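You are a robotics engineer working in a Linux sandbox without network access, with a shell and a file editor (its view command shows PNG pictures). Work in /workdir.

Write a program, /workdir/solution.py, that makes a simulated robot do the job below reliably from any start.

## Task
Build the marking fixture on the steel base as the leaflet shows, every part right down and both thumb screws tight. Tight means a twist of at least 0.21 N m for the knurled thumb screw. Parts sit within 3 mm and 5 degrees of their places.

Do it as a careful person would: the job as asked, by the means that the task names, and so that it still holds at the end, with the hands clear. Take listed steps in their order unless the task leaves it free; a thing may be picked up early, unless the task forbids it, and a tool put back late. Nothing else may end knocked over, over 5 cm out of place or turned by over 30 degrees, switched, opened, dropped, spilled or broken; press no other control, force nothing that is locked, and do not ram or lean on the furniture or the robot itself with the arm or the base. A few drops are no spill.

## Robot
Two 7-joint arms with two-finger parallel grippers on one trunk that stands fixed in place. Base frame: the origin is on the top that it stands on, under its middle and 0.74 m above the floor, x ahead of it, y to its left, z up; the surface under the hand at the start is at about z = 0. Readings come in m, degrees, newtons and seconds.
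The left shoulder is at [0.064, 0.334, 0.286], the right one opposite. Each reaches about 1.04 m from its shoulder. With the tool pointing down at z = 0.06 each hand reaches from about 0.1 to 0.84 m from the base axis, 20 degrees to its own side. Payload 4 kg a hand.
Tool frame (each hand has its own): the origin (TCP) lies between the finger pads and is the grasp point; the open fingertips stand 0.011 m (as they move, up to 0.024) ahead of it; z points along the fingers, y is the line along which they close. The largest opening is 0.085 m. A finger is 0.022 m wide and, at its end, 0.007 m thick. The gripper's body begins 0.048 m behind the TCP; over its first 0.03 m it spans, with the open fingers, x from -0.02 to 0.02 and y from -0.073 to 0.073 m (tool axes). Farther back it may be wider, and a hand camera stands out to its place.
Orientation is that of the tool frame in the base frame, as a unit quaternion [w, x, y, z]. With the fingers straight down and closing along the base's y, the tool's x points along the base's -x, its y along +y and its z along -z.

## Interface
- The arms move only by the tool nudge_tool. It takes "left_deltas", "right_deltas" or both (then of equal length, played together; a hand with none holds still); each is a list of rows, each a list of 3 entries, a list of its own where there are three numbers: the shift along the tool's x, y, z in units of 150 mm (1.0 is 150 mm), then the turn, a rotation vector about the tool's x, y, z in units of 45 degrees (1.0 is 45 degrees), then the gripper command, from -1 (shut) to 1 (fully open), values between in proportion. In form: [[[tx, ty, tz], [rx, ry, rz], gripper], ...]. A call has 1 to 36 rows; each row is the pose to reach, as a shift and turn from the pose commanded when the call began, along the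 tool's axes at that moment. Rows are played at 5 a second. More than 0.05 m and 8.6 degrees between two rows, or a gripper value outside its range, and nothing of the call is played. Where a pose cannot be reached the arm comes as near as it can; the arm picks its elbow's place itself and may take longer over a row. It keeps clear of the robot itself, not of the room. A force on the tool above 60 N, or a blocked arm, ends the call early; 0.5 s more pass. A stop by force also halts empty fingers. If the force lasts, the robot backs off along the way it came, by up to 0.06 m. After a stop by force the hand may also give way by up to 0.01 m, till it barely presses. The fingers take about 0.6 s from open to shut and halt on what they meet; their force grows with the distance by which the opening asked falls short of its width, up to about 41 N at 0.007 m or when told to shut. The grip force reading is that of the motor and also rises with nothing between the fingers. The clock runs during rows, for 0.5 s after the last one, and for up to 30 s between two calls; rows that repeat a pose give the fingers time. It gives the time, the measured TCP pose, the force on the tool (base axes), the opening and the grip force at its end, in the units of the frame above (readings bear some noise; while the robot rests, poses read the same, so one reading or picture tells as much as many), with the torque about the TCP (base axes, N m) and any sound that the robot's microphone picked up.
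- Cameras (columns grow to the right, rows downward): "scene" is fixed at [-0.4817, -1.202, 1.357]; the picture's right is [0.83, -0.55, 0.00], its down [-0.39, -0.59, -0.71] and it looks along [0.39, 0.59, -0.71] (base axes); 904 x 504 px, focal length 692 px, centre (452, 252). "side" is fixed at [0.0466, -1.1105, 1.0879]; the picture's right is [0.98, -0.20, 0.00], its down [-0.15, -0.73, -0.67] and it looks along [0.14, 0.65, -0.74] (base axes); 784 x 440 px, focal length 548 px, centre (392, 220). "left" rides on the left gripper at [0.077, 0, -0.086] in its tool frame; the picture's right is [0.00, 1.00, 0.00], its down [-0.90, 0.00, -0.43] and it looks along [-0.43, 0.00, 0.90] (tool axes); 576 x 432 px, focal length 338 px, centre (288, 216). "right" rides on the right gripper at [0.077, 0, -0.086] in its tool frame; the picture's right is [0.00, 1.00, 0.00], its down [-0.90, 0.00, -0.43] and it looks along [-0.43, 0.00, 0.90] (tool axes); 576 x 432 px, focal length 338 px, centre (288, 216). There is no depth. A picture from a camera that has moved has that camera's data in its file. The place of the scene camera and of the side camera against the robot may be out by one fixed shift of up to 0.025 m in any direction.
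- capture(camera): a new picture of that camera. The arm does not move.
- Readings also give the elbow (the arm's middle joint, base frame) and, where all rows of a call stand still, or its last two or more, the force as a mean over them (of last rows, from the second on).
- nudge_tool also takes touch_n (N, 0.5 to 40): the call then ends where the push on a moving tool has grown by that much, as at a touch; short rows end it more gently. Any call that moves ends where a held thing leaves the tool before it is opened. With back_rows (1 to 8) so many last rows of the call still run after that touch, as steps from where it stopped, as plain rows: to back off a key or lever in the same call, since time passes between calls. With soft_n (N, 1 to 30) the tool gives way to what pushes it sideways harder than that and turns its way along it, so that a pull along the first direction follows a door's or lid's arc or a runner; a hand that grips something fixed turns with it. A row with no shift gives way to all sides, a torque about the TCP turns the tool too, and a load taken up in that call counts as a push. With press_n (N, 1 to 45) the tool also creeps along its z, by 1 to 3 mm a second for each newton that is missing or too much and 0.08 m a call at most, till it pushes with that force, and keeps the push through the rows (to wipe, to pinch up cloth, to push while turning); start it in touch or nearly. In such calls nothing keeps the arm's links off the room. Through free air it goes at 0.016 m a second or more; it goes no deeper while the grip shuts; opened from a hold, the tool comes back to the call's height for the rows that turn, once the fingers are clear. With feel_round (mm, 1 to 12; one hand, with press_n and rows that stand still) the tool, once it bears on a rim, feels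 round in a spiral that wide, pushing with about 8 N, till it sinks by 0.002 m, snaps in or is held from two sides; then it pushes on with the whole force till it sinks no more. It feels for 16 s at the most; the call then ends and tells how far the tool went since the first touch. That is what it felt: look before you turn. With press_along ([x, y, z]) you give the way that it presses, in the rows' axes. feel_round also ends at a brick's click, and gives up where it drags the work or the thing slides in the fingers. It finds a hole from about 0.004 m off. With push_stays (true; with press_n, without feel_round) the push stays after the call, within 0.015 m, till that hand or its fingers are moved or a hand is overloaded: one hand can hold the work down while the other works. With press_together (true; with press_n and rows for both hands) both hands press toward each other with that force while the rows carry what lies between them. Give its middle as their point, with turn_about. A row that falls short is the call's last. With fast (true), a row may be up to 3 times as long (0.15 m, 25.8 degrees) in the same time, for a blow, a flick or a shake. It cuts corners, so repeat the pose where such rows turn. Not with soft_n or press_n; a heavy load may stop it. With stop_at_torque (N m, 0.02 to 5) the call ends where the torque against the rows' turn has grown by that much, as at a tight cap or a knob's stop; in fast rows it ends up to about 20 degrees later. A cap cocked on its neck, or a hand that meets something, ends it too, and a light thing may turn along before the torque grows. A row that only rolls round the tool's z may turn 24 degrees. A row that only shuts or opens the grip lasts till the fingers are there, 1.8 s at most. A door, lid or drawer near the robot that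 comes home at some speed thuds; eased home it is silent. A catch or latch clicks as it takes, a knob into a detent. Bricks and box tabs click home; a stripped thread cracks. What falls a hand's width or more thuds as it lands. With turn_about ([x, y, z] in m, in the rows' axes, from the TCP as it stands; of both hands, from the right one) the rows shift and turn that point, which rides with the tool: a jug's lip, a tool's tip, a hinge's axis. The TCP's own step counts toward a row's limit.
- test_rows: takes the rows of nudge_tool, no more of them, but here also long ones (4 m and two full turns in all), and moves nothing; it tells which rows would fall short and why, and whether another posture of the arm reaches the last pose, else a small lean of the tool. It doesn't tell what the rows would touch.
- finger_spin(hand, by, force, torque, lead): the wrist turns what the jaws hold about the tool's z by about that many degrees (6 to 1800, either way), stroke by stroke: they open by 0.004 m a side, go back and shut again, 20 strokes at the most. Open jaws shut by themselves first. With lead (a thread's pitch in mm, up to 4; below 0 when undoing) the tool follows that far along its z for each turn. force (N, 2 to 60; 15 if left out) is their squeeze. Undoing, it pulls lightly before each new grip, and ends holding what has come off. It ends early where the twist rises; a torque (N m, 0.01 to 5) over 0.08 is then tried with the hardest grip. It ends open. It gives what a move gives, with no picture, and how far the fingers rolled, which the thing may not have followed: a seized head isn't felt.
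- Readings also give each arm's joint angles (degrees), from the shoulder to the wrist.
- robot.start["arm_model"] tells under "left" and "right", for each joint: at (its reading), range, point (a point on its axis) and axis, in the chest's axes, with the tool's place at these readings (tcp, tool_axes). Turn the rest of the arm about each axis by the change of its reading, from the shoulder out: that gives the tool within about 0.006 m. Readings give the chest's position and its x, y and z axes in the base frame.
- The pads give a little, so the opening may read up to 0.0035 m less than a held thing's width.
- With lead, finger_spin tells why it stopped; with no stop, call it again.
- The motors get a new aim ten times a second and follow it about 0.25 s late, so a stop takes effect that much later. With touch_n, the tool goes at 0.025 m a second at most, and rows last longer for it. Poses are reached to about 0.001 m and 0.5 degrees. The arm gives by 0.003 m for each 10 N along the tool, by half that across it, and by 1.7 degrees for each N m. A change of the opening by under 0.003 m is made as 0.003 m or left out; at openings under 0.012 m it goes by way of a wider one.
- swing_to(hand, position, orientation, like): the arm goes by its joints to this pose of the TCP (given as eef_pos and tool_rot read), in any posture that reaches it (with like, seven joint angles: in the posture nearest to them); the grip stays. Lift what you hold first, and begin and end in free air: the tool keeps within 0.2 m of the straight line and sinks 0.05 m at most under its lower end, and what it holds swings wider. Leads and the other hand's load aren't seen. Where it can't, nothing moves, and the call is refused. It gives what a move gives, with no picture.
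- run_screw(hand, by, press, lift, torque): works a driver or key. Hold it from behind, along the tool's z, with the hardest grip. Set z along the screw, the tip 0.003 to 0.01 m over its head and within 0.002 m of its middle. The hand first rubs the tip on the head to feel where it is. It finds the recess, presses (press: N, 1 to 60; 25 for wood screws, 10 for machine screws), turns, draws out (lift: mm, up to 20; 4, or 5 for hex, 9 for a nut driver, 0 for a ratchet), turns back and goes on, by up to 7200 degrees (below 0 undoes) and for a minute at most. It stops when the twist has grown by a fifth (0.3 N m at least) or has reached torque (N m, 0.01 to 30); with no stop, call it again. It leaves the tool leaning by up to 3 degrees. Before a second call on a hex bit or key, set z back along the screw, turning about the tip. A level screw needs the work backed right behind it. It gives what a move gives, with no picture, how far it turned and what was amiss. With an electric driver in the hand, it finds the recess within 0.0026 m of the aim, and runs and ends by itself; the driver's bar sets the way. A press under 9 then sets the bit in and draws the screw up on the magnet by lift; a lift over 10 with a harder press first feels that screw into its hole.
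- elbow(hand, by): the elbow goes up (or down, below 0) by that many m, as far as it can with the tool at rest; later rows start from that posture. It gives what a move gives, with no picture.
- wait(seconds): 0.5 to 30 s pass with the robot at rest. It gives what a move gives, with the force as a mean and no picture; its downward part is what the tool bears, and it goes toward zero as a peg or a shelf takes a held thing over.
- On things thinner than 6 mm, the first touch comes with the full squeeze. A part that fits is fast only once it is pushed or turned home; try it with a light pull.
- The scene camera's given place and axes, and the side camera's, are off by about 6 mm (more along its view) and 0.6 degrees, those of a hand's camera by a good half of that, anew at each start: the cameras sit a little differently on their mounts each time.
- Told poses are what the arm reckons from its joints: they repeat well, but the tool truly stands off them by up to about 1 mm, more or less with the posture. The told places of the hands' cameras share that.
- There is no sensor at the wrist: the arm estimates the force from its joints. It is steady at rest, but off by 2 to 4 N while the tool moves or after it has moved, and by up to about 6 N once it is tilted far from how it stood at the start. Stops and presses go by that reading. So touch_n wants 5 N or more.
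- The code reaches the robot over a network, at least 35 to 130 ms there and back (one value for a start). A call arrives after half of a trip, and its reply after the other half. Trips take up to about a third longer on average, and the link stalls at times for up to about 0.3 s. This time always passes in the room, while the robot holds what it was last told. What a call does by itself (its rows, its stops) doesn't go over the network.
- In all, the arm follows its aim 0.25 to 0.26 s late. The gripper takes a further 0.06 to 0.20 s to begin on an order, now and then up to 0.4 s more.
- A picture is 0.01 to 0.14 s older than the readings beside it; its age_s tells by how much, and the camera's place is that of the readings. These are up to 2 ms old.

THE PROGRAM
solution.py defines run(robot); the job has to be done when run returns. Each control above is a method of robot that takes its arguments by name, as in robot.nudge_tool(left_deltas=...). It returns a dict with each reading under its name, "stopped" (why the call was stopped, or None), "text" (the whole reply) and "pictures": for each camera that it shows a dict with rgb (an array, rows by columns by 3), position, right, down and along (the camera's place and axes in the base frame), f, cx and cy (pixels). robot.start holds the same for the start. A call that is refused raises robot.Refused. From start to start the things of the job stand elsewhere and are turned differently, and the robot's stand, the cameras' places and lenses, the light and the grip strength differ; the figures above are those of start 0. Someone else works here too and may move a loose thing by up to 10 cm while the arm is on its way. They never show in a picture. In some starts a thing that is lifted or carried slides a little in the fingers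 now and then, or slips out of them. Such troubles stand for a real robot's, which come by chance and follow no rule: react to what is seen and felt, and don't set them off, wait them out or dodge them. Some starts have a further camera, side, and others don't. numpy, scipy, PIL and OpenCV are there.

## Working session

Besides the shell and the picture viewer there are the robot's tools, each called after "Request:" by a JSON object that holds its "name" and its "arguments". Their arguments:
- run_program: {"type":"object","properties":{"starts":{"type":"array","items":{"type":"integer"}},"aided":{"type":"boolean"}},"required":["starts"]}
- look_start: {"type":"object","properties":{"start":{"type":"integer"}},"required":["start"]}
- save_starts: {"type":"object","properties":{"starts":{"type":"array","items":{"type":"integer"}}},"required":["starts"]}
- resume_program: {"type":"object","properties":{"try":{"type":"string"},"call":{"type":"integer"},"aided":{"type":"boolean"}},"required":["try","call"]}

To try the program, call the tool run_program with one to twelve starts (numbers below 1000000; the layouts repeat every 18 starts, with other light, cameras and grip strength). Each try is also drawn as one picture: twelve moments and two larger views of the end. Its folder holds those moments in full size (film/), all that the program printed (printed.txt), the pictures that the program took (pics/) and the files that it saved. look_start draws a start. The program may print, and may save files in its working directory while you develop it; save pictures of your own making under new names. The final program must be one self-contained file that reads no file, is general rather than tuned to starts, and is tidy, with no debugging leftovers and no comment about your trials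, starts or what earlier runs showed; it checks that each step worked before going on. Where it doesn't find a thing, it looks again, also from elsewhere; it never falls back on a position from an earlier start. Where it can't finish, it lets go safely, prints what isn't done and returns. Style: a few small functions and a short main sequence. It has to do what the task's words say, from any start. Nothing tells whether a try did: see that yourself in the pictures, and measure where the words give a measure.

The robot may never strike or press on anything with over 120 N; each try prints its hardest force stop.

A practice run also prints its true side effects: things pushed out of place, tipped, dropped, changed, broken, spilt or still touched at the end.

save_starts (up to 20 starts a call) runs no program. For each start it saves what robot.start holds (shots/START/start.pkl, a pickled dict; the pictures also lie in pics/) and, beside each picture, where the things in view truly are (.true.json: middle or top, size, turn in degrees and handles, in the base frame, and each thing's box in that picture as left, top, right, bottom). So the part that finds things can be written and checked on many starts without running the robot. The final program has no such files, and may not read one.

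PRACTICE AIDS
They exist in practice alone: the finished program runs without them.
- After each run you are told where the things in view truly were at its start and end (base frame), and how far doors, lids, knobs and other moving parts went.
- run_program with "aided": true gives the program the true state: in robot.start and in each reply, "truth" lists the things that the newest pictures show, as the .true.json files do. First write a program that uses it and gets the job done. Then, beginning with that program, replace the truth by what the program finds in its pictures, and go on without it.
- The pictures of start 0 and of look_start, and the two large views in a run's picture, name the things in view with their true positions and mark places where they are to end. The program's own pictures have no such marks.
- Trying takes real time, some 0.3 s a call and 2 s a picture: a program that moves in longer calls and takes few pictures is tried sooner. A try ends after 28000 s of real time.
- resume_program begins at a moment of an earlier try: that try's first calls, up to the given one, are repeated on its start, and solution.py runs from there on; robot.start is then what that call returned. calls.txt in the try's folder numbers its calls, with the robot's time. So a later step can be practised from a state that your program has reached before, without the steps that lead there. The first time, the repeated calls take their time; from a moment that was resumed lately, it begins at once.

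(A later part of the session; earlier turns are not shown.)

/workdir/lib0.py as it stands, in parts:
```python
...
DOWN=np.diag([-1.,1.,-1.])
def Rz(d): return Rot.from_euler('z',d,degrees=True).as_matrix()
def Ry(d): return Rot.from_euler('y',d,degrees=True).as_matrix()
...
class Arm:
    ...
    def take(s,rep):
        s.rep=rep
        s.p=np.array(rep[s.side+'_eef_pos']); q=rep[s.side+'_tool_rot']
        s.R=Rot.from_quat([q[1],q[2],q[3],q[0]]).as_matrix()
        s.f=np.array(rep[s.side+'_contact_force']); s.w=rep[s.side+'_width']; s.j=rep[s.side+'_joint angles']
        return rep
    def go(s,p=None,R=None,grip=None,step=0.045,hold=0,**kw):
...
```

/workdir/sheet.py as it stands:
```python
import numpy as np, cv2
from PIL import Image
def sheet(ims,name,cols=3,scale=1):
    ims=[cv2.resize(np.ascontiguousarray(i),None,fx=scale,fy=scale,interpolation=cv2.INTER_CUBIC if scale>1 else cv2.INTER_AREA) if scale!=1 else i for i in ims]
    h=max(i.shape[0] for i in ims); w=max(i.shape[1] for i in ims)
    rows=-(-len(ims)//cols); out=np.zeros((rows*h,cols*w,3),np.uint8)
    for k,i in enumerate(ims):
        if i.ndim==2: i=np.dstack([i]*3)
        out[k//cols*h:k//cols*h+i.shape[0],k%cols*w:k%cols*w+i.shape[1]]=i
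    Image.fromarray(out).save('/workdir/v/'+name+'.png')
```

View /workdir/v/a.png

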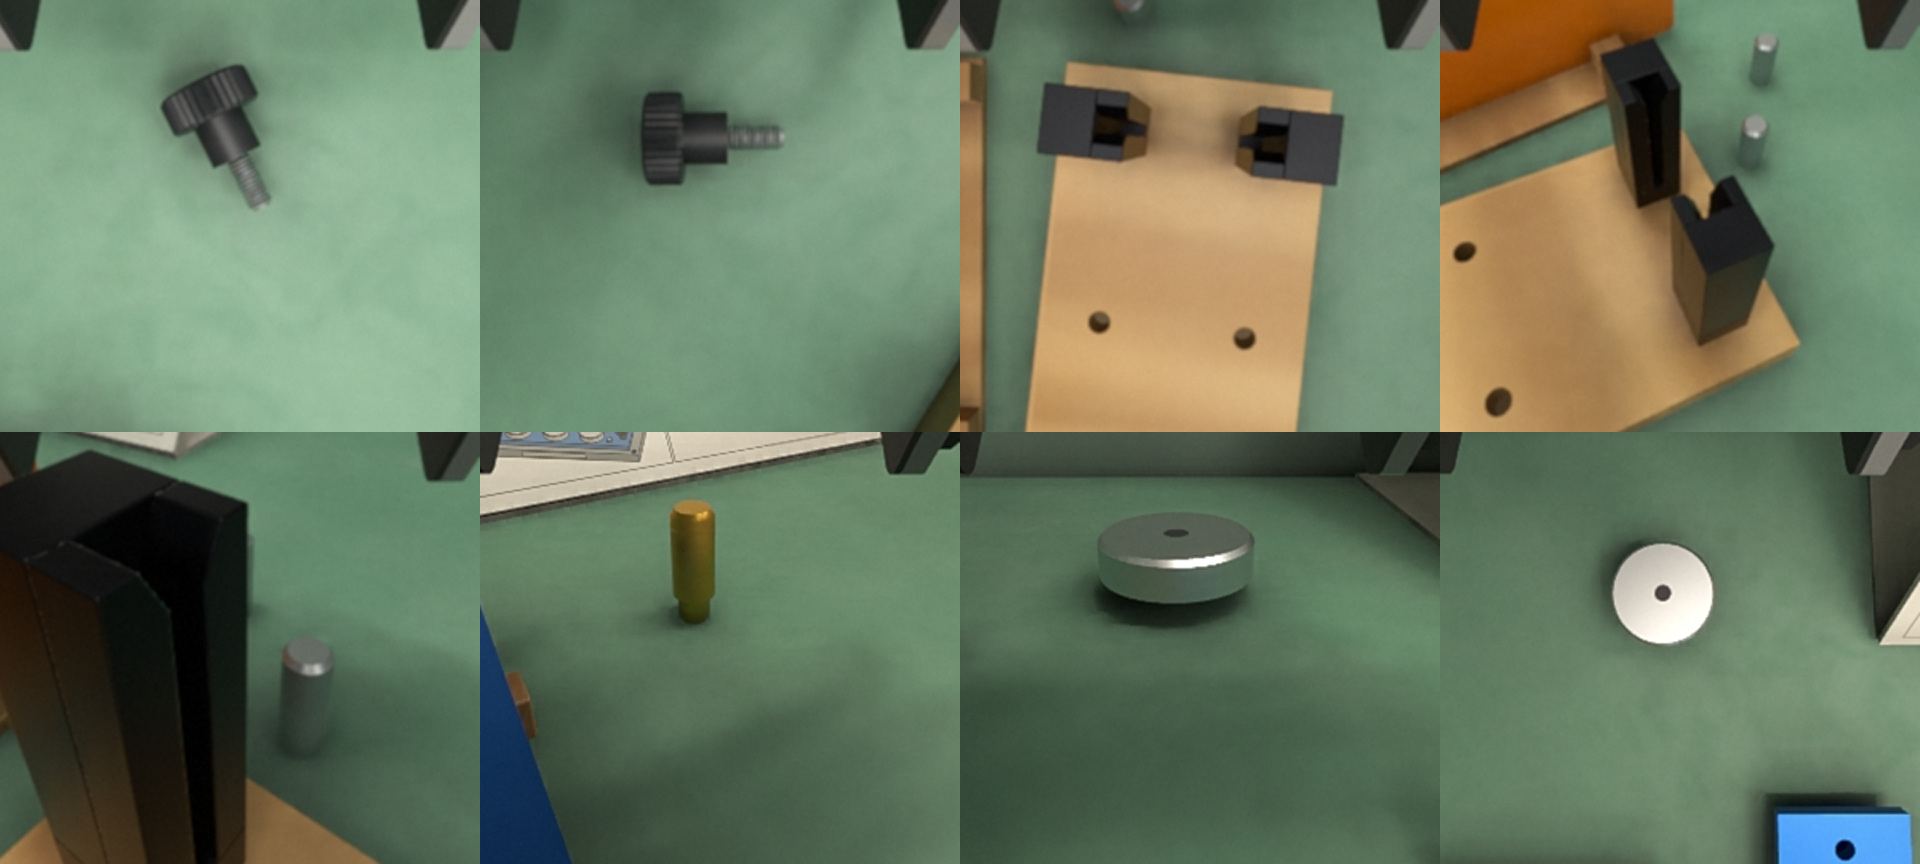

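```bash
cd /workdir; cat > kin0.py <<'E'
import numpy as np
from scipy.spatial.transform import Rotation as Rot
class Kin:
    def __init__(s,start,side):
        m=start['arm_model'][side]; c=np.array(start['chest position'])
        s.at=np.array(m['at']); s.pt=np.array(m['point'])+c; s.ax=np.array(m['axis']); s.ax/=np.linalg.norm(s.ax,axis=1)[:,None]
        s.tcp=np.array(m['tcp'])+c; s.R0=np.array(m['tool_axes']).T; s.rng=np.array(m['range'])
    def fk(s,q):
        R=np.eye(3); t=np.zeros(3); P=[];A=[]
        for i in range(7):
            p=R@s.pt[i]+t; a=R@s.ax[i]; P.append(p);A.append(a)
            Q=Rot.from_rotvec(a*np.radians(q[i]-s.at[i])).as_matrix()
            R=Q@R; t=Q@(t-p)+p
        return R@s.tcp+t,R@s.R0,np.array(P),np.array(A)
E
python3 -c "
import pickle,glob,numpy as np
from kin0 import *
np.set_printoptions(precision=4,suppress=True)
st=pickle.load(open('shots/0/start.pkl','rb'))
o=pickle.load(open('runs/006_start0/shots.pkl','rb'))
K={s:Kin(st,s) for s in('left','right')}
for tag,side,p,R,j,pic in o:
    t,Rr,P,A=K[side].fk(j)
    Rc=np.array([pic['right'],pic['down'],pic['along']]).T
    print(tag,(t-p)*1000,np.degrees(Rot.from_matrix(Rr.T@R).magnitude()).round(2), R.T@(pic['position']-p), Rot.from_matrix(R.T@Rc).as_rotvec(degrees=True))
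print(K['left'].fk([5.1, 51.6, -22.3, 59.4, 9.7, 89.6, 156.4])[2])
print(K['left'].fk([-13.0, 37.3, -81.0, 125.2, 45.0, 53.5, 173.8])[2])
for s in K:
  t,R,P,A=K[s].fk(np.zeros(7)); print(t,R,P,A,sep='\n')
# table plan views from the scene cameras
import cv2
from sheet import *
ims=[]
for s in range(18):
    d=pickle.load(open(f'shots/{s}/start.pkl','rb')); pic=d['pictures']['side']
    X,Y=np.meshgrid(np.arange(0.9,-0.2,-0.004),np.arange(0.9,-0.9,-0.004),indexing='ij')
    v=np.stack([X,Y,0*X],-1)-pic['position']; z=v@pic['along']
    im=cv2.remap(pic['rgb'],(pic['cx']+pic['f']*(v@pic['right'])/z).astype('f4'),(pic['cy']+pic['f']*(v@pic['down'])/z).astype('f4'),cv2.INTER_LINEAR)
    for x in (0,0.7): cv2.line(im,(0,int((0.9-x)/.004)),(450,int((0.9-x)/.004)),(255,0,0),1)
    for y in (-0.7,0,0.7): cv2.line(im,(int((0.9-y)/.004),0),(int((0.9-y)/.004),400),(255,0,0),1)
    cv2.putText(im,str(s),(5,20),0,0.7,(255,255,0),2)
    ims.append(im)
sheet(ims,'a',4)
"
```

```text
base [ 0.8596 -0.2749 -0.1336] 0.09 [ 0.0768 -0.0003 -0.0873] [-19.9017 -19.8936  88.3702]
base [0.3324 0.0979 0.334 ] 0.16 [ 0.0764 -0.0005 -0.087 ] [-20.0294 -19.8585  88.3964]
base [-0.295  -0.019  -0.3066] 0.08 [ 0.0769 -0.0004 -0.087 ] [-19.8777 -19.91    88.382 ]
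base [-0.2853 -0.3551  0.2184] 0.1 [ 0.0772 -0.0003 -0.0872] [-19.9467 -19.9544  88.34  ]
base [-0.0822  0.2343  0.001 ] 0.06 [ 0.0765 -0.0003 -0.0871] [-19.9105 -19.8341  88.3672]
base [-0.0521  0.5881  0.1813] 0.06 [ 0.0764 -0.0003 -0.0871] [-19.9463 -19.8439  88.431 ]
base [0.1505 0.1405 0.2614] 0.07 [ 0.0764 -0.0004 -0.0871] [-19.9654 -19.874   88.3925]
screw [0.113  0.278  0.0608] 0.12 [ 0.0771 -0.0004 -0.0871] [-20.0067 -19.9535  88.3462]
screw [ 0.3007 -0.4415  0.0513] 0.05 [ 0.0767  0.0004 -0.087 ] [-19.834  -20.0435  88.4013]
post [0.2717 0.0058 0.0234] 0.07 [ 0.0768 -0.0004 -0.0869] [-19.9149 -19.8834  88.3529]
post [ 0.419   0.6651 -0.3094] 0.18 [ 0.0771 -0.0004 -0.0869] [-20.0771 -19.9574  88.2636]
dowel [ 0.2222  0.2364 -0.0045] 0.12 [ 0.0763 -0.0003 -0.0868] [-20.0979 -19.8632  88.411 ]
brass [ 0.2181 -0.9242  0.1752] 0.25 [ 0.0776  0.0001 -0.0866] [-19.8011 -19.9967  88.3227]
spigot [ 0.2281 -0.2498  0.0691] 0.14 [ 0.0777  0.0007 -0.0868] [-19.929  -19.9383  88.4293]
spigot [-0.0064  0.248   0.052 ] 0.06 [ 0.0781  0.0005 -0.0857] [-19.9589 -19.9285  88.304 ]
plate [ 0.1403  0.2666 -0.2471] 0.19 [ 0.0777  0.0005 -0.0858] [-19.9011 -19.882   88.3299]
plate [-0.2729  0.0034 -0.2058] 0.05 [ 0.0775 -0.0007 -0.0857] [-19.9423 -19.9593  88.3765]
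plate [ 0.2104  0.1591 -0.4986] 0.03 [ 0.0776 -0.001  -0.086 ] [-19.8679 -20.054   88.3754]
[[0.0601 0.33   0.1574]
 [0.0605 0.3354 0.2857]
 [0.2254 0.327  0.4163]
 [0.3876 0.3066 0.5489]
 [0.565  0.2165 0.4867]
 [0.6562 0.1734 0.4541]
 [0.6005 0.1721 0.2962]]
[[0.0601 0.33   0.1574]
 [0.0589 0.3352 0.2857]
 [0.1817 0.3701 0.453 ]
 [0.3013 0.3967 0.6242]
 [0.2842 0.2191 0.5163]
 [0.2777 0.1298 0.4595]
 [0.2763 0.1179 0.2925]]
[0.06   0.3286 1.3304]
[[-1.     -0.0001 -0.0001]
 [ 0.0001 -1.     -0.    ]
 [-0.0001 -0.      1.    ]]
[[0.0601 0.33   0.1574]
 [0.0601 0.3354 0.2857]
 [0.0601 0.3417 0.4961]
 [0.0601 0.3354 0.7065]
 [0.0601 0.329  0.9149]
 [0.0601 0.3288 1.0209]
 [0.06   0.3286 1.1883]]
[[ 0.      0.     -1.    ]
 [ 0.0001  1.      0.    ]
 [ 0.0001 -0.      1.    ]
 [ 0.      1.      0.    ]
 [-0.     -0.0001  1.    ]
 [ 0.0001  1.      0.0001]
 [-0.0001 -0.      1.    ]]
[ 0.06   -0.3286  1.3304]
[[-1.      0.0001  0.    ]
 [-0.0001 -1.      0.0001]
 [ 0.      0.0001  1.    ]]
[[ 0.0601 -0.33    0.1574]
 [ 0.0601 -0.3354  0.2857]
 [ 0.06   -0.3417  0.4961]
 [ 0.06   -0.3353  0.7065]
 [ 0.06   -0.329   0.915 ]
 [ 0.06   -0.3288  1.0209]
 [ 0.06   -0.3286  1.1884]]
[[ 0.      0.      1.    ]
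 [-0.0001  1.      0.    ]
 [ 0.0001 -0.     -1.    ]
 [-0.      1.     -0.    ]
 [ 0.     -0.0001 -1.    ]
 [-0.0001  1.     -0.    ]
 [-0.     -0.0001 -1.    ]]
```

View /workdir/v/a.png

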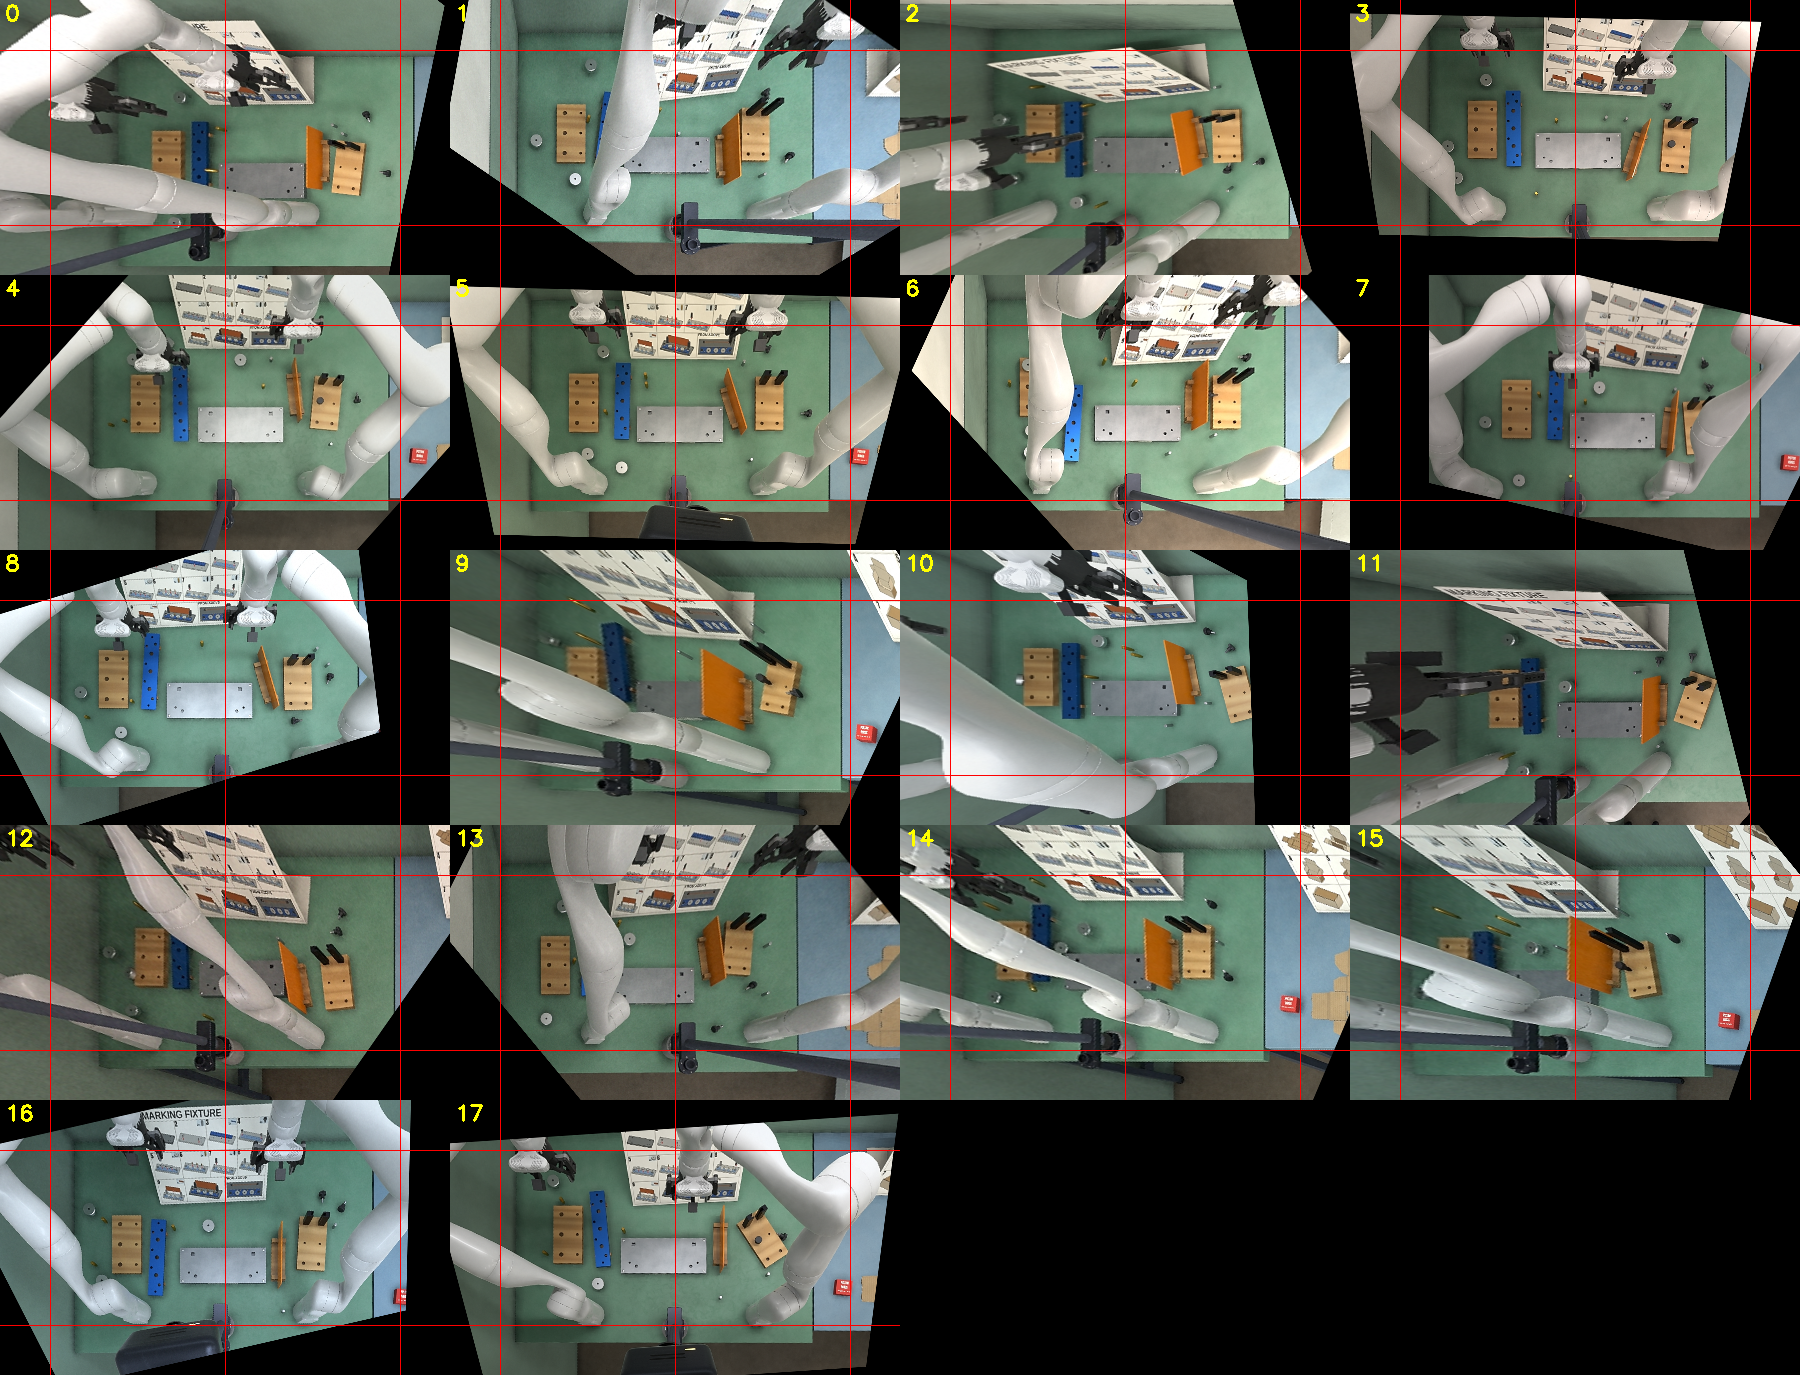

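```bash
cd /workdir; cat > util0.py <<'E'
import numpy as np, cv2, pickle
from sheet import sheet
np.set_printoptions(precision=4,suppress=True,linewidth=160)
def proj(pic,P):
    v=np.asarray(P)-pic['position']; z=v@pic['along']
    return np.stack([pic['cx']+pic['f']*(v@pic['right'])/z,pic['cy']+pic['f']*(v@pic['down'])/z],-1)
def ray(pic,uv):
    uv=np.asarray(uv,float); d=(uv[...,:1]-pic['cx'])/pic['f']*pic['right']+(uv[...,1:]-pic['cy'])/pic['f']*pic['down']+pic['along']
    return d
def onplane(pic,uv,z):
    d=ray(pic,uv); return pic['position']+d*((z-pic['position'][2])/d[...,2:])
def ortho(pic,x0,x1,y0,y1,z,res):
    X,Y=np.meshgrid(np.arange(x1,x0,-res),np.arange(y1,y0,-res),indexing='ij')
    uv=proj(pic,np.stack([X,Y,0*X+z],-1)).astype('f4')-0.5
    return cv2.remap(pic['rgb'],uv[...,0],uv[...,1],cv2.INTER_CUBIC)
E
python3 -c "
from util0 import *
o=pickle.load(open('runs/006_start0/shots.pkl','rb'))
ims=[ortho(o[i][5],0.09,0.27,-0.34,0.04,0.016,0.0004) for i in (0,1,5,2)]
ims+=[ortho(o[i][5],0.11,0.45,0.04,0.14,0.022,0.0004).transpose(1,0,2)[::-1] for i in (15,16)]
sheet(ims,'a',2)
"
```

```text
(no output)
```

View /workdir/v/a.png

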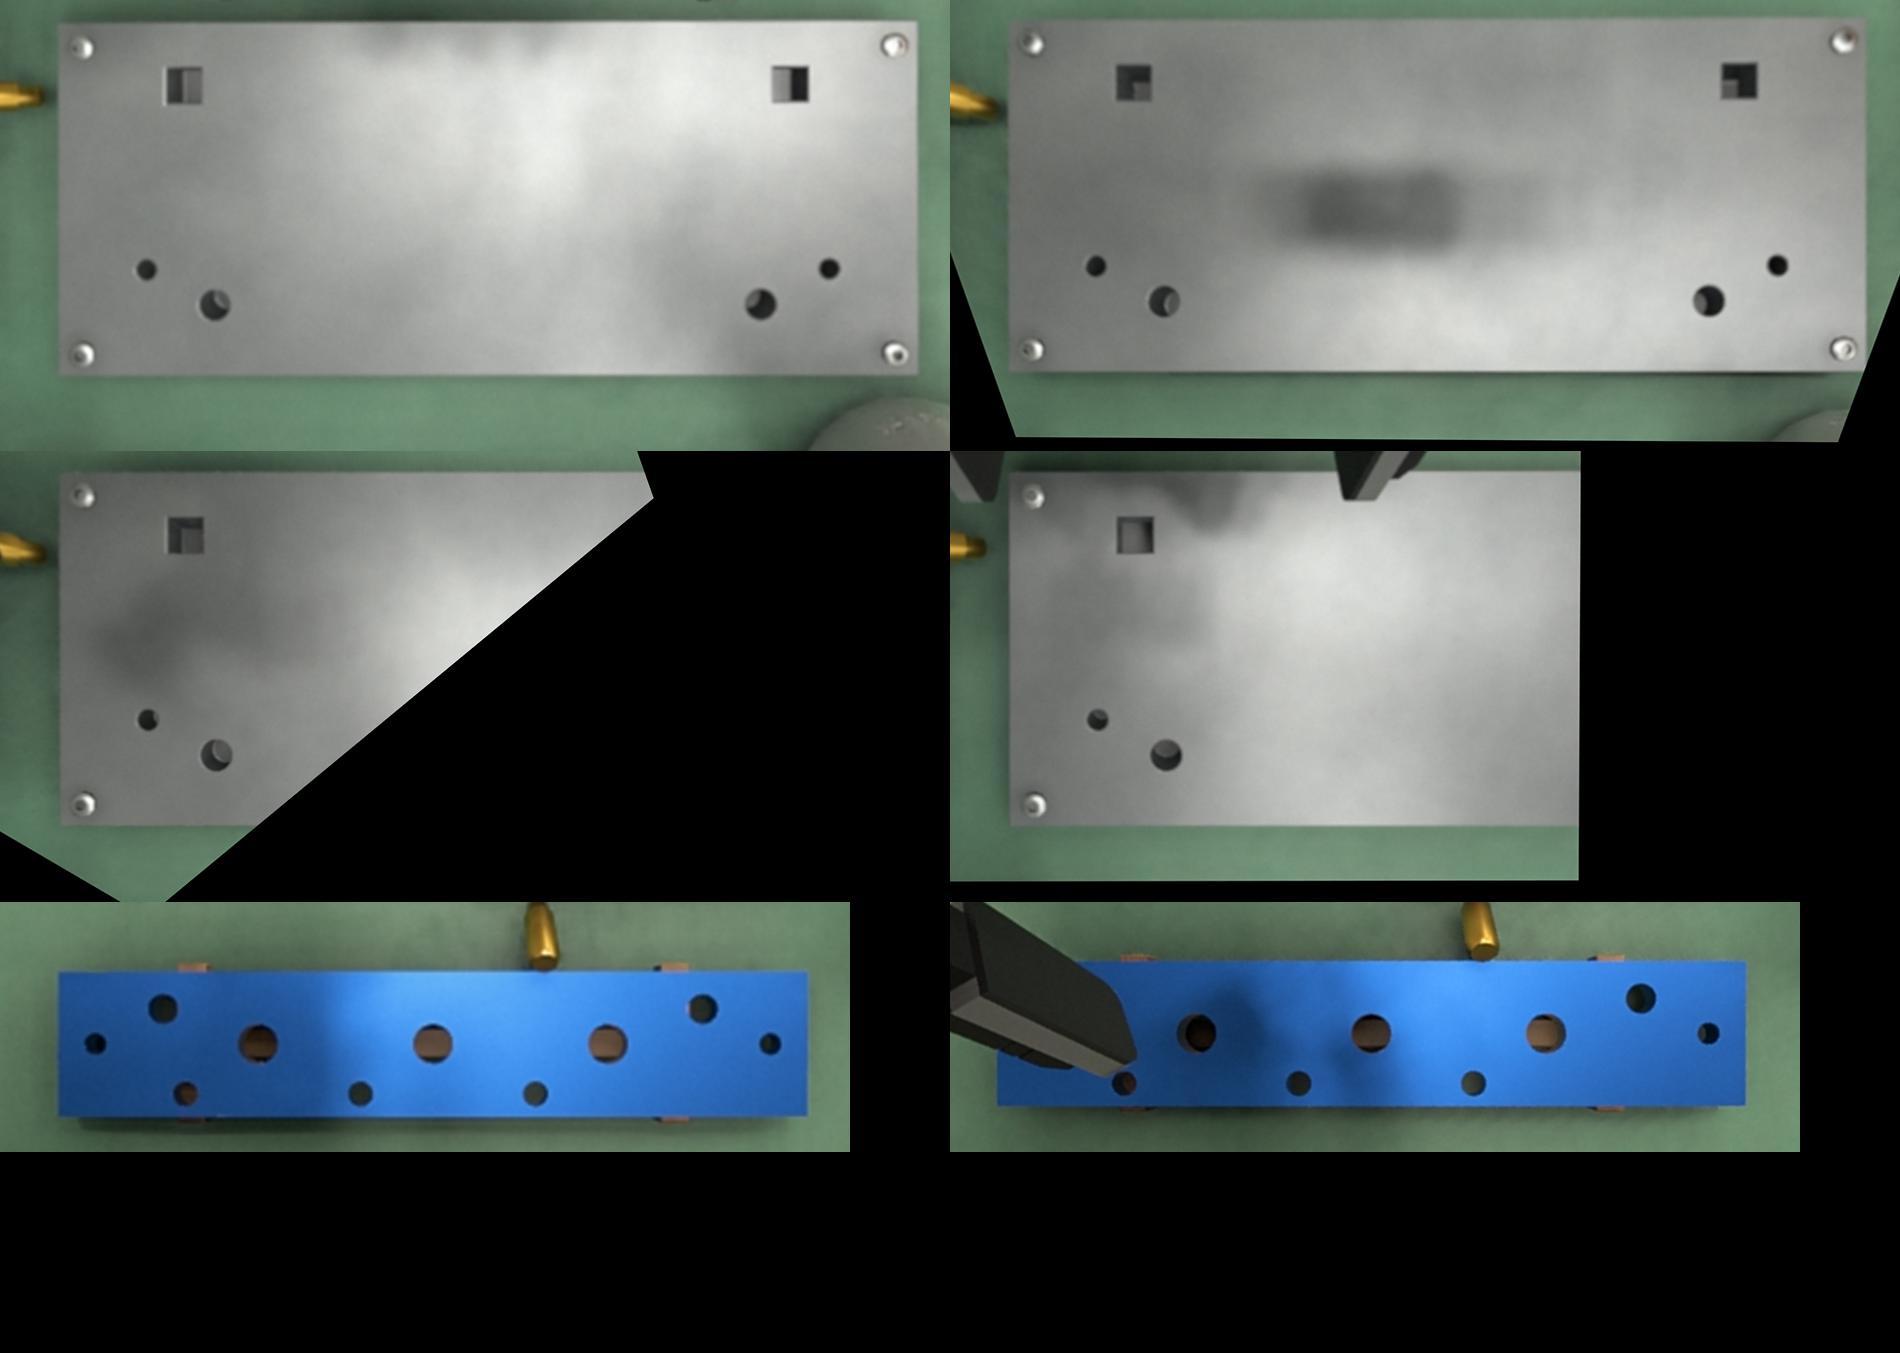

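```bash
cd /workdir; python3 -c "
from util0 import *
from scipy.spatial.transform import Rotation as Rot
ims=[]
for s in list(range(8))+[18,36,1008,5003]:
    d=pickle.load(open(f'shots/{s}/start.pkl','rb'))
    out=[]
    for side in ('left','right'):
        pic=d['pictures'][side]; q=d[side+'_tool_rot']; R=Rot.from_quat([q[1],q[2],q[3],q[0]]).as_matrix()
        Rc=np.array([pic['right'],pic['down'],pic['along']]).T
        out+=[(R.T@(pic['position']-d[side+'_eef_pos'])*1000).round(1),Rot.from_matrix(R.T@Rc).as_rotvec(degrees=True).round(2)]
    print(s,*out)
    ims.append(d['pictures']['left']['rgb'])
sheet(ims,'a',4,0.8)
"
```

```text
0 [ 77.8   0.7 -86.2] [-19.89 -19.89  88.36] [ 76.2  -0.4 -86.7] [-19.92 -19.91  88.31]
1 [ 77.4  -0.4 -86.1] [-19.87 -19.96  88.42] [ 76.4   0.2 -86.7] [-19.88 -20.03  88.4 ]
2 [ 78.1   0.6 -86.1] [-19.98 -20.04  88.34] [ 76.7  -0.2 -87.4] [-19.99 -19.96  88.38]
3 [ 75.6  -0.6 -86.2] [-19.91 -20.08  88.53] [ 77.4   0.2 -86.9] [-20.   -20.01  88.44]
4 [ 76.   -1.  -85.8] [-20.1  -20.09  88.29] [ 77.1   0.1 -87.1] [-20.1  -20.07  88.32]
5 [ 76.6  -1.  -86.3] [-20.01 -20.03  88.4 ] [ 76.6   0.8 -87. ] [-19.96 -20.02  88.32]
6 [ 75.9   0.6 -86. ] [-19.93 -20.12  88.3 ] [ 77.4  -0.2 -86.8] [-19.92 -20.03  88.35]
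7 [ 78.    0.1 -85.8] [-19.92 -20.04  88.37] [ 76.4  -0.1 -87. ] [-19.93 -20.03  88.36]
18 [ 75.6   0.1 -86.2] [-20.02 -20.01  88.44] [ 77.6   0.2 -87. ] [-20.04 -20.01  88.39]
36 [ 76.1  -0.4 -86. ] [-20.03 -20.01  88.39] [ 76.8   0.4 -87.2] [-19.98 -20.01  88.38]
1008 [ 77.4  -0.1 -86.4] [-20.01 -20.09  88.3 ] [ 76.7   0.3 -86.6] [-19.99 -20.06  88.42]
5003 [ 76.6   0.8 -86.3] [-19.96 -19.94  88.45] [ 76.8  -0.3 -87. ] [-19.89 -19.94  88.5 ]
```

View /workdir/v/a.png

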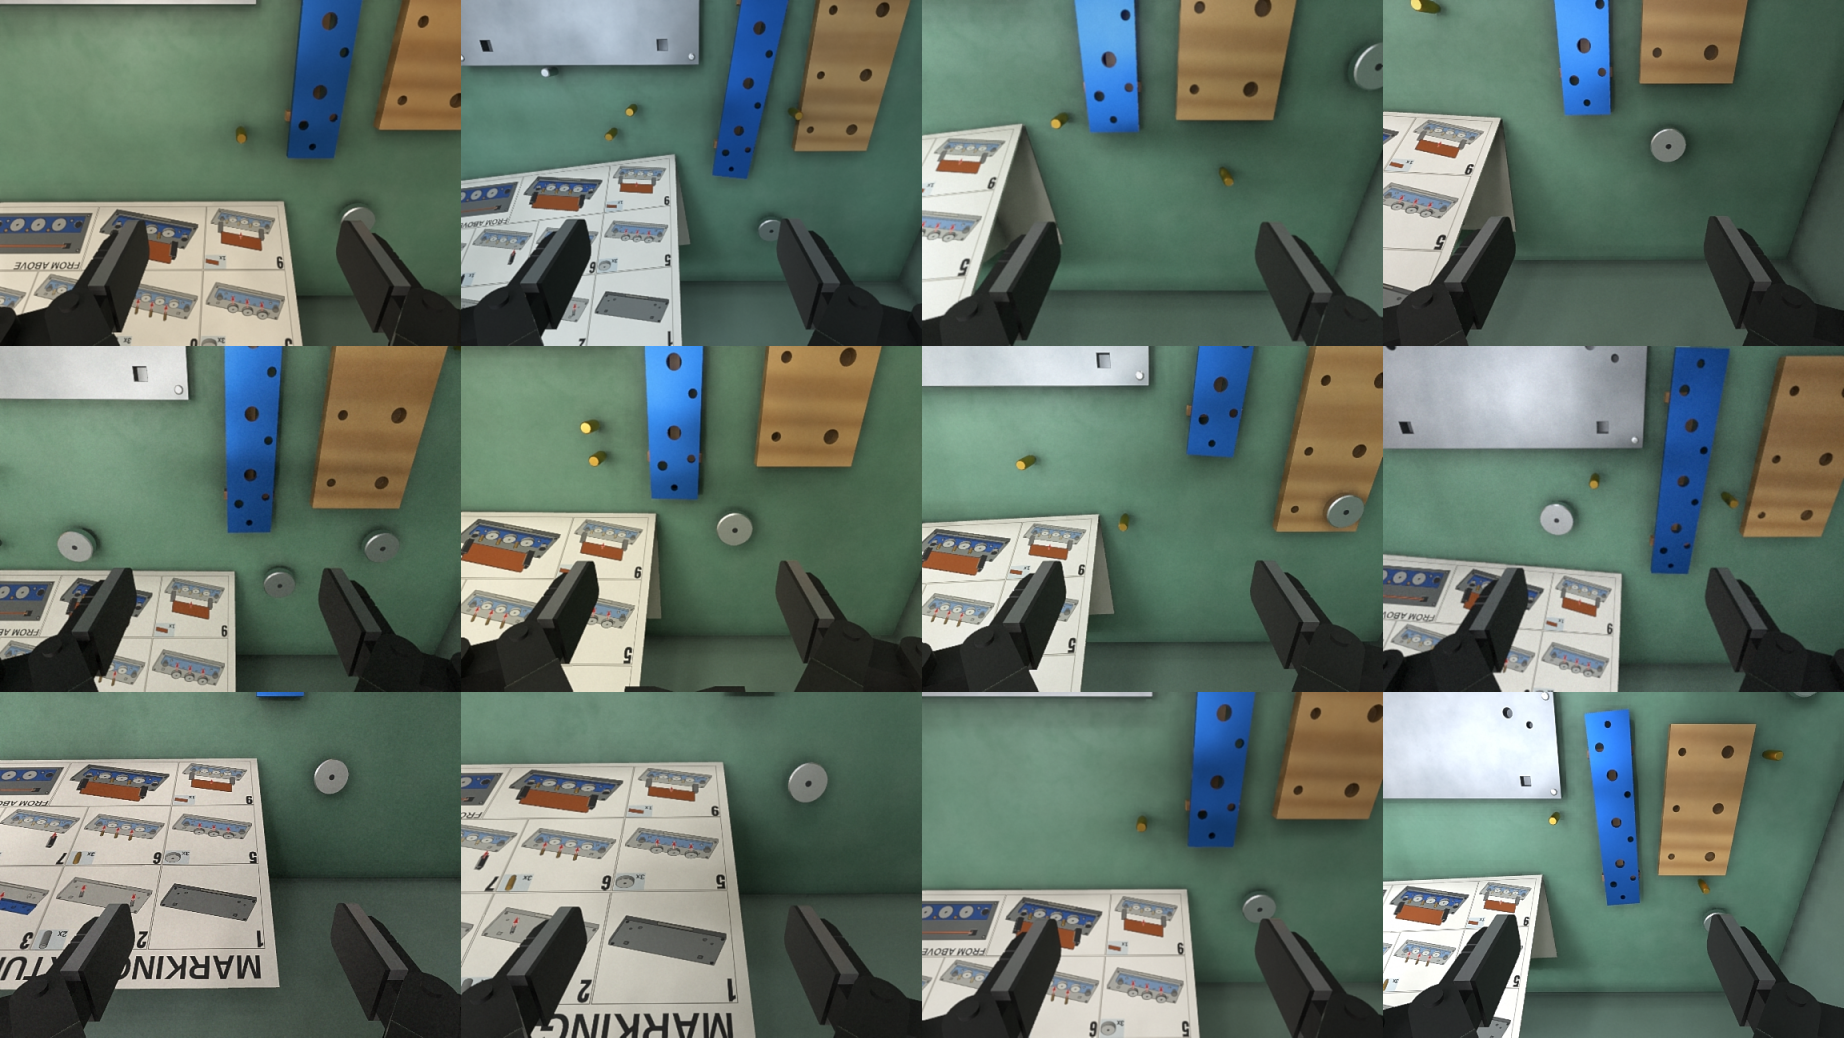

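```bash
cd /workdir; cat > meas1.py <<'E'
from util0 import *
from scipy.spatial.transform import Rotation as Rot
from scipy.optimize import least_squares
import sys
o=pickle.load(open('runs/006_start0/shots.pkl','rb'))
MOUNT=Rot.from_rotvec([-20,-20,88.37],degrees=True).as_matrix()
class V:
    def __init__(s,x,usecam):
        pic=x[5]; s.img=cv2.GaussianBlur(pic['rgb'].astype('f4'),(0,0),0.6); s.f=pic['f']
        s.R=np.array([pic['right'],pic['down'],pic['along']]).T; s.p=pic['position']
        if not usecam: s.p=x[2]+s.R@MOUNT.T@[0.077,0,-0.0865]
    def proj(s,P,c):
        v=((P-s.p)@s.R-c[:3]/1000)@Rot.from_rotvec(c[3:6],degrees=True).as_matrix()
        u=v[:,:2]/v[:,2:]; u=u*(1+c[6]*(u*u).sum(1,keepdims=True))*(1+c[7])
        return u*s.f+[287.5,215.5]
def circ(x,y,r,n=20):
    a=np.arange(n)*2*np.pi/n; return np.c_[x+r*np.cos(a),y+r*np.sin(a)],np.c_[-np.sin(a),np.cos(a)]
def rect(x,y,a,b,n):
    t=np.linspace(-.75,.75,n);o=np.ones(n)
    P=np.vstack([np.c_[a*t,b*o],np.c_[a*t,-b*o],np.c_[a*o,b*t],np.c_[-a*o,b*t]])+[x,y]
    return P,np.repeat([[1,0],[1,0],[0,1],[0,1]],n,0)
def base(g):
    parts=[rect(0,0,g[0],170,14)]
    for s in(1,-1): parts+=[circ(g[1],s*g[2],g[3]),circ(g[4],s*g[5],g[6]),rect(g[7],s*g[8],g[9],g[9],5)]
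    return np.vstack([p[0] for p in parts]),np.vstack([p[1] for p in parts])
def plate(g):
    parts=[rect(0,0,g[0],150,14)]
    for s in(1,-1): parts+=[circ(0,s*g[1],g[2]),circ(g[3],s*g[4],g[5])]
    for k in(1,0,-1): parts+=[circ(0,k*g[6],g[7]),circ(g[8],k*g[6]+g[9],g[10])]
    return np.vstack([p[0] for p in parts]),np.vstack([p[1] for p in parts])
def world(m,x):
    P,T=m(x[12:]); R=Rot.from_euler('z',x[11],degrees=True).as_matrix()
    return (np.c_[P,0*P[:,0]]@R.T+x[8:11])/1000,np.c_[T,0*P[:,0]]@R.T
def run(m,views,x,prior):
    x=np.array(x,float); x0=x.copy()
    for reach in (8,6,4,3,2,2,2):
        P,T=world(m,x); obs=[]
        for v in views:
            uv=v.proj(P,x); t=v.proj(P+1e-4*T,x)-uv; t/=np.linalg.norm(t,axis=1)[:,None]; n=t[:,::-1]*[-1,1]
            s=np.arange(-reach-1,reach+1.01,.25); G=(uv[:,None]+s[:,None]*n[:,None]).astype('f4')
            pr=cv2.remap(v.img,G[...,0],G[...,1],cv2.INTER_CUBIC); g=np.linalg.norm(pr[:,4:]-pr[:,:-4],axis=2); k=g.argmax(1)
            ok=(g.max(1)>6)&(uv>10).all(1)&(uv<[566,422]).all(1)
            obs.append((uv+s[2:-2][k,None]*n,n,ok))
        def res(x):
            P,_=world(m,x); return np.r_[np.concatenate([((v.proj(P,x)-e)*n).sum(1)[ok] for v,(e,n,ok) in zip(views,obs)]),(x-x0)/prior]
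        r=least_squares(res,x,loss='cauchy',f_scale=reach/5); x=r.x
    print('cam',x[:8],'\npose',x[8:12],'\ngeom',x[12:].round(2),'med',np.median(abs(r.fun)))
    P,_=world(m,x); print([np.median(abs(((v.proj(P,x)-e)*n).sum(1)[ok])).round(2) for v,(e,n,ok) in zip(views,obs)])
for usecam in (1,0):
  for dist in (1e-6,1):
    run(base,[V(x,usecam) for x in o[:7]],[0]*8+[190,-155,16,0, 70,-28,135,4.2,-42,108,6.2,45,120,7.3],np.r_[[10]*6,dist,dist,[100]*14])
run(plate,[V(x,1) for x in o[15:18]],[0]*8+[277,90,22,90, 29,135,4.2,-14,108,6.2,70,8,20,-29,5],np.r_[[10]*6,1e-6,1e-6,[100]*15])
E
python3 meas1.py
```

```text
cam [-1.9813  0.4834 -0.423  -0.086   0.174   0.2307  0.      0.    ] 
pose [ 192.0114 -155.4768   18.6534   -0.1109] 
geom [ 69.94 -28.09 134.98   4.07 -42.07 107.94   6.17  44.92 120.01   7.17] med 0.24972409476611135
[np.float64(0.28), np.float64(0.23), np.float64(0.24), np.float64(0.26), np.float64(0.24), np.float64(0.23), np.float64(0.27)]
cam [-2.1287  0.5766 -1.2798 -0.0562  0.1991  0.2219  0.0034  0.0025] 
pose [ 191.97   -155.5257   18.6915   -0.1041] 
geom [ 69.97 -28.12 134.99   4.07 -42.12 107.93   6.18  44.93 120.02   7.18] med 0.24320290985596654
[np.float64(0.26), np.float64(0.25), np.float64(0.23), np.float64(0.24), np.float64(0.26), np.float64(0.23), np.float64(0.25)]
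cam [-2.8117  0.2078 -0.0868 -0.2126  0.2256  0.2466  0.      0.    ] 
pose [ 192.1163 -155.7801   17.8119   -0.12  ] 
geom [ 69.95 -28.09 134.97   4.07 -42.08 107.94   6.16  44.96 120.05   7.18] med 0.2457161221536407
[np.float64(0.25), np.float64(0.25), np.float64(0.22), np.float64(0.26), np.float64(0.25), np.float64(0.25), np.float64(0.25)]
cam [-2.7232  0.479  -0.9553 -0.1448  0.2115  0.2362  0.0038  0.0024] 
pose [ 192.091  -155.7267   17.8259   -0.1035] 
geom [ 70.   -28.12 135.02   4.06 -42.1  107.94   6.17  44.99 120.07   7.17] med 0.23861155127563993
[np.float64(0.27), np.float64(0.23), np.float64(0.22), np.float64(0.23), np.float64(0.23), np.float64(0.26), np.float64(0.25)]
cam [-5.9757 -1.1939  0.5632  0.0275 -0.0395  0.6013  0.      0.    ] 
pose [275.6775  90.8186  21.0949  89.3798] 
geom [ 29.15 135.06   4.23 -14.   108.01   5.91  70.04   7.84  17.02 -25.07   0.  ] med 0.18960557164419045
[np.float64(0.05), np.float64(0.24), np.float64(0.1)]
```

```bash
cd /workdir; cat >> lib0.py <<'E'
import pickle
class Kin:
    def __init__(s,start,side):
        m=start['arm_model'][side]; c=np.array(start['chest position'])
        s.at=np.array(m['at']); s.pt=np.array(m['point'])+c; s.ax=np.array(m['axis']); s.ax/=np.linalg.norm(s.ax,axis=1)[:,None]
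        s.tcp=np.array(m['tcp'])+c; s.R0=np.array(m['tool_axes']).T; s.rng=np.array(m['range'])
CAM=np.array([0.077,0,-0.086]); AL=np.array([-0.43,0,0.9]); AL/=np.linalg.norm(AL)
def quat(R):
    q=Rot.from_matrix(R).as_quat(); return [float(q[3]),float(q[0]),float(q[1]),float(q[2])]
def swing(A,p,R,like=None):
    kw={} if like is None else {'like':[float(x) for x in like]}
    t=A.rep['time_s']
    try:
        rep=A.take(A.r.swing_to(hand=A.side,position=[float(x) for x in p],orientation=quat(R),**kw))
        print('swing',np.round(p,3),A.p,A.j,rep['stopped'],round(rep['time_s']-t,1))
    except A.r.Refused as e: print('refused',e)
OUT=[]
def shot(A,tag,other=None):
    rep=A.take(A.r.wait(seconds=0.5)); 
    if other: other.take(rep)
    rep=A.r.capture(camera=A.side); OUT.append((tag,A.side,A.p,A.R,A.j,rep['pictures'][A.side],other and (other.p,other.R,other.w)))
    pickle.dump(OUT,open('shots.pkl','wb'))
E
cat > body.py <<'E'
def run(robot):
    L,Rr=Arm(robot,'left'),Arm(robot,'right')
    swing(Rr,[0.36,-0.12,0.25],Rz(90)@DOWN,[40,10,0,100,0,60,0])
    print(Rr.rep['text'])
    R=Rz(-90)@Ry(-64.5)@DOWN
    swing(L,np.array([0.36,0.2,0.33])-R@CAM,R,[-40,0,0,120,0,-60,0])
    shot(L,'hand',Rr)
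    for g in (0.13,-0.7,-1):
        Rr.go(grip=g,hold=4); shot(L,'hand',Rr)
    Rr.go(R=Rz(180)@DOWN,grip=1); shot(L,'hand',Rr)
    Rr.go(R=Rz(270)@DOWN,grip=1); shot(L,'hand',Rr)
    Rr.go(grip=-0.7,hold=4); shot(L,'hand',Rr)
    swing(L,[0.4,0.33,0.3],Rz(180)@DOWN,[0,10,0,100,0,60,0])
    Rr.grip=1
    for c,yaw,tilt in (([0.25,0,0.3],180,15),([0.2,-0.15,0.25],143,25),([0.3,0.0,0.3],180,50)):
        R=Rz(yaw)@Ry(-tilt)@DOWN
        swing(Rr,np.array(c)-R@CAM,R,[60,10,0,100,0,60,0]); shot(Rr,'mast')
    swing(Rr,[0.3,-0.1,0.2],Rz(180)@DOWN,[40,10,0,100,0,60,0])
    def test(A,p,R):
        d=A.R.T@(np.array(p)-A.p); rv=Rot.from_matrix(A.R.T@R).as_rotvec(degrees=True)
        rep=robot.test_rows(**{A.side+'_deltas':[[list(d/0.15),list(rv/45),-0.5]]}); print(p,{k:v for k,v in rep.items() if k not in('text','truth')}); print(rep['text'])
    test(Rr,[0.142,-0.341,0.035],Rz(180)@DOWN)
    test(Rr,[0.057,0.067,0.04],Rz(180)@DOWN)
    test(Rr,[0.1,0.0,0.04],Rz(180)@DOWN)
    test(Rr,[0.13,0.0,0.04],Rz(180)@DOWN)
E
cat lib0.py body.py > solution.py
```

```text
(no output)
```

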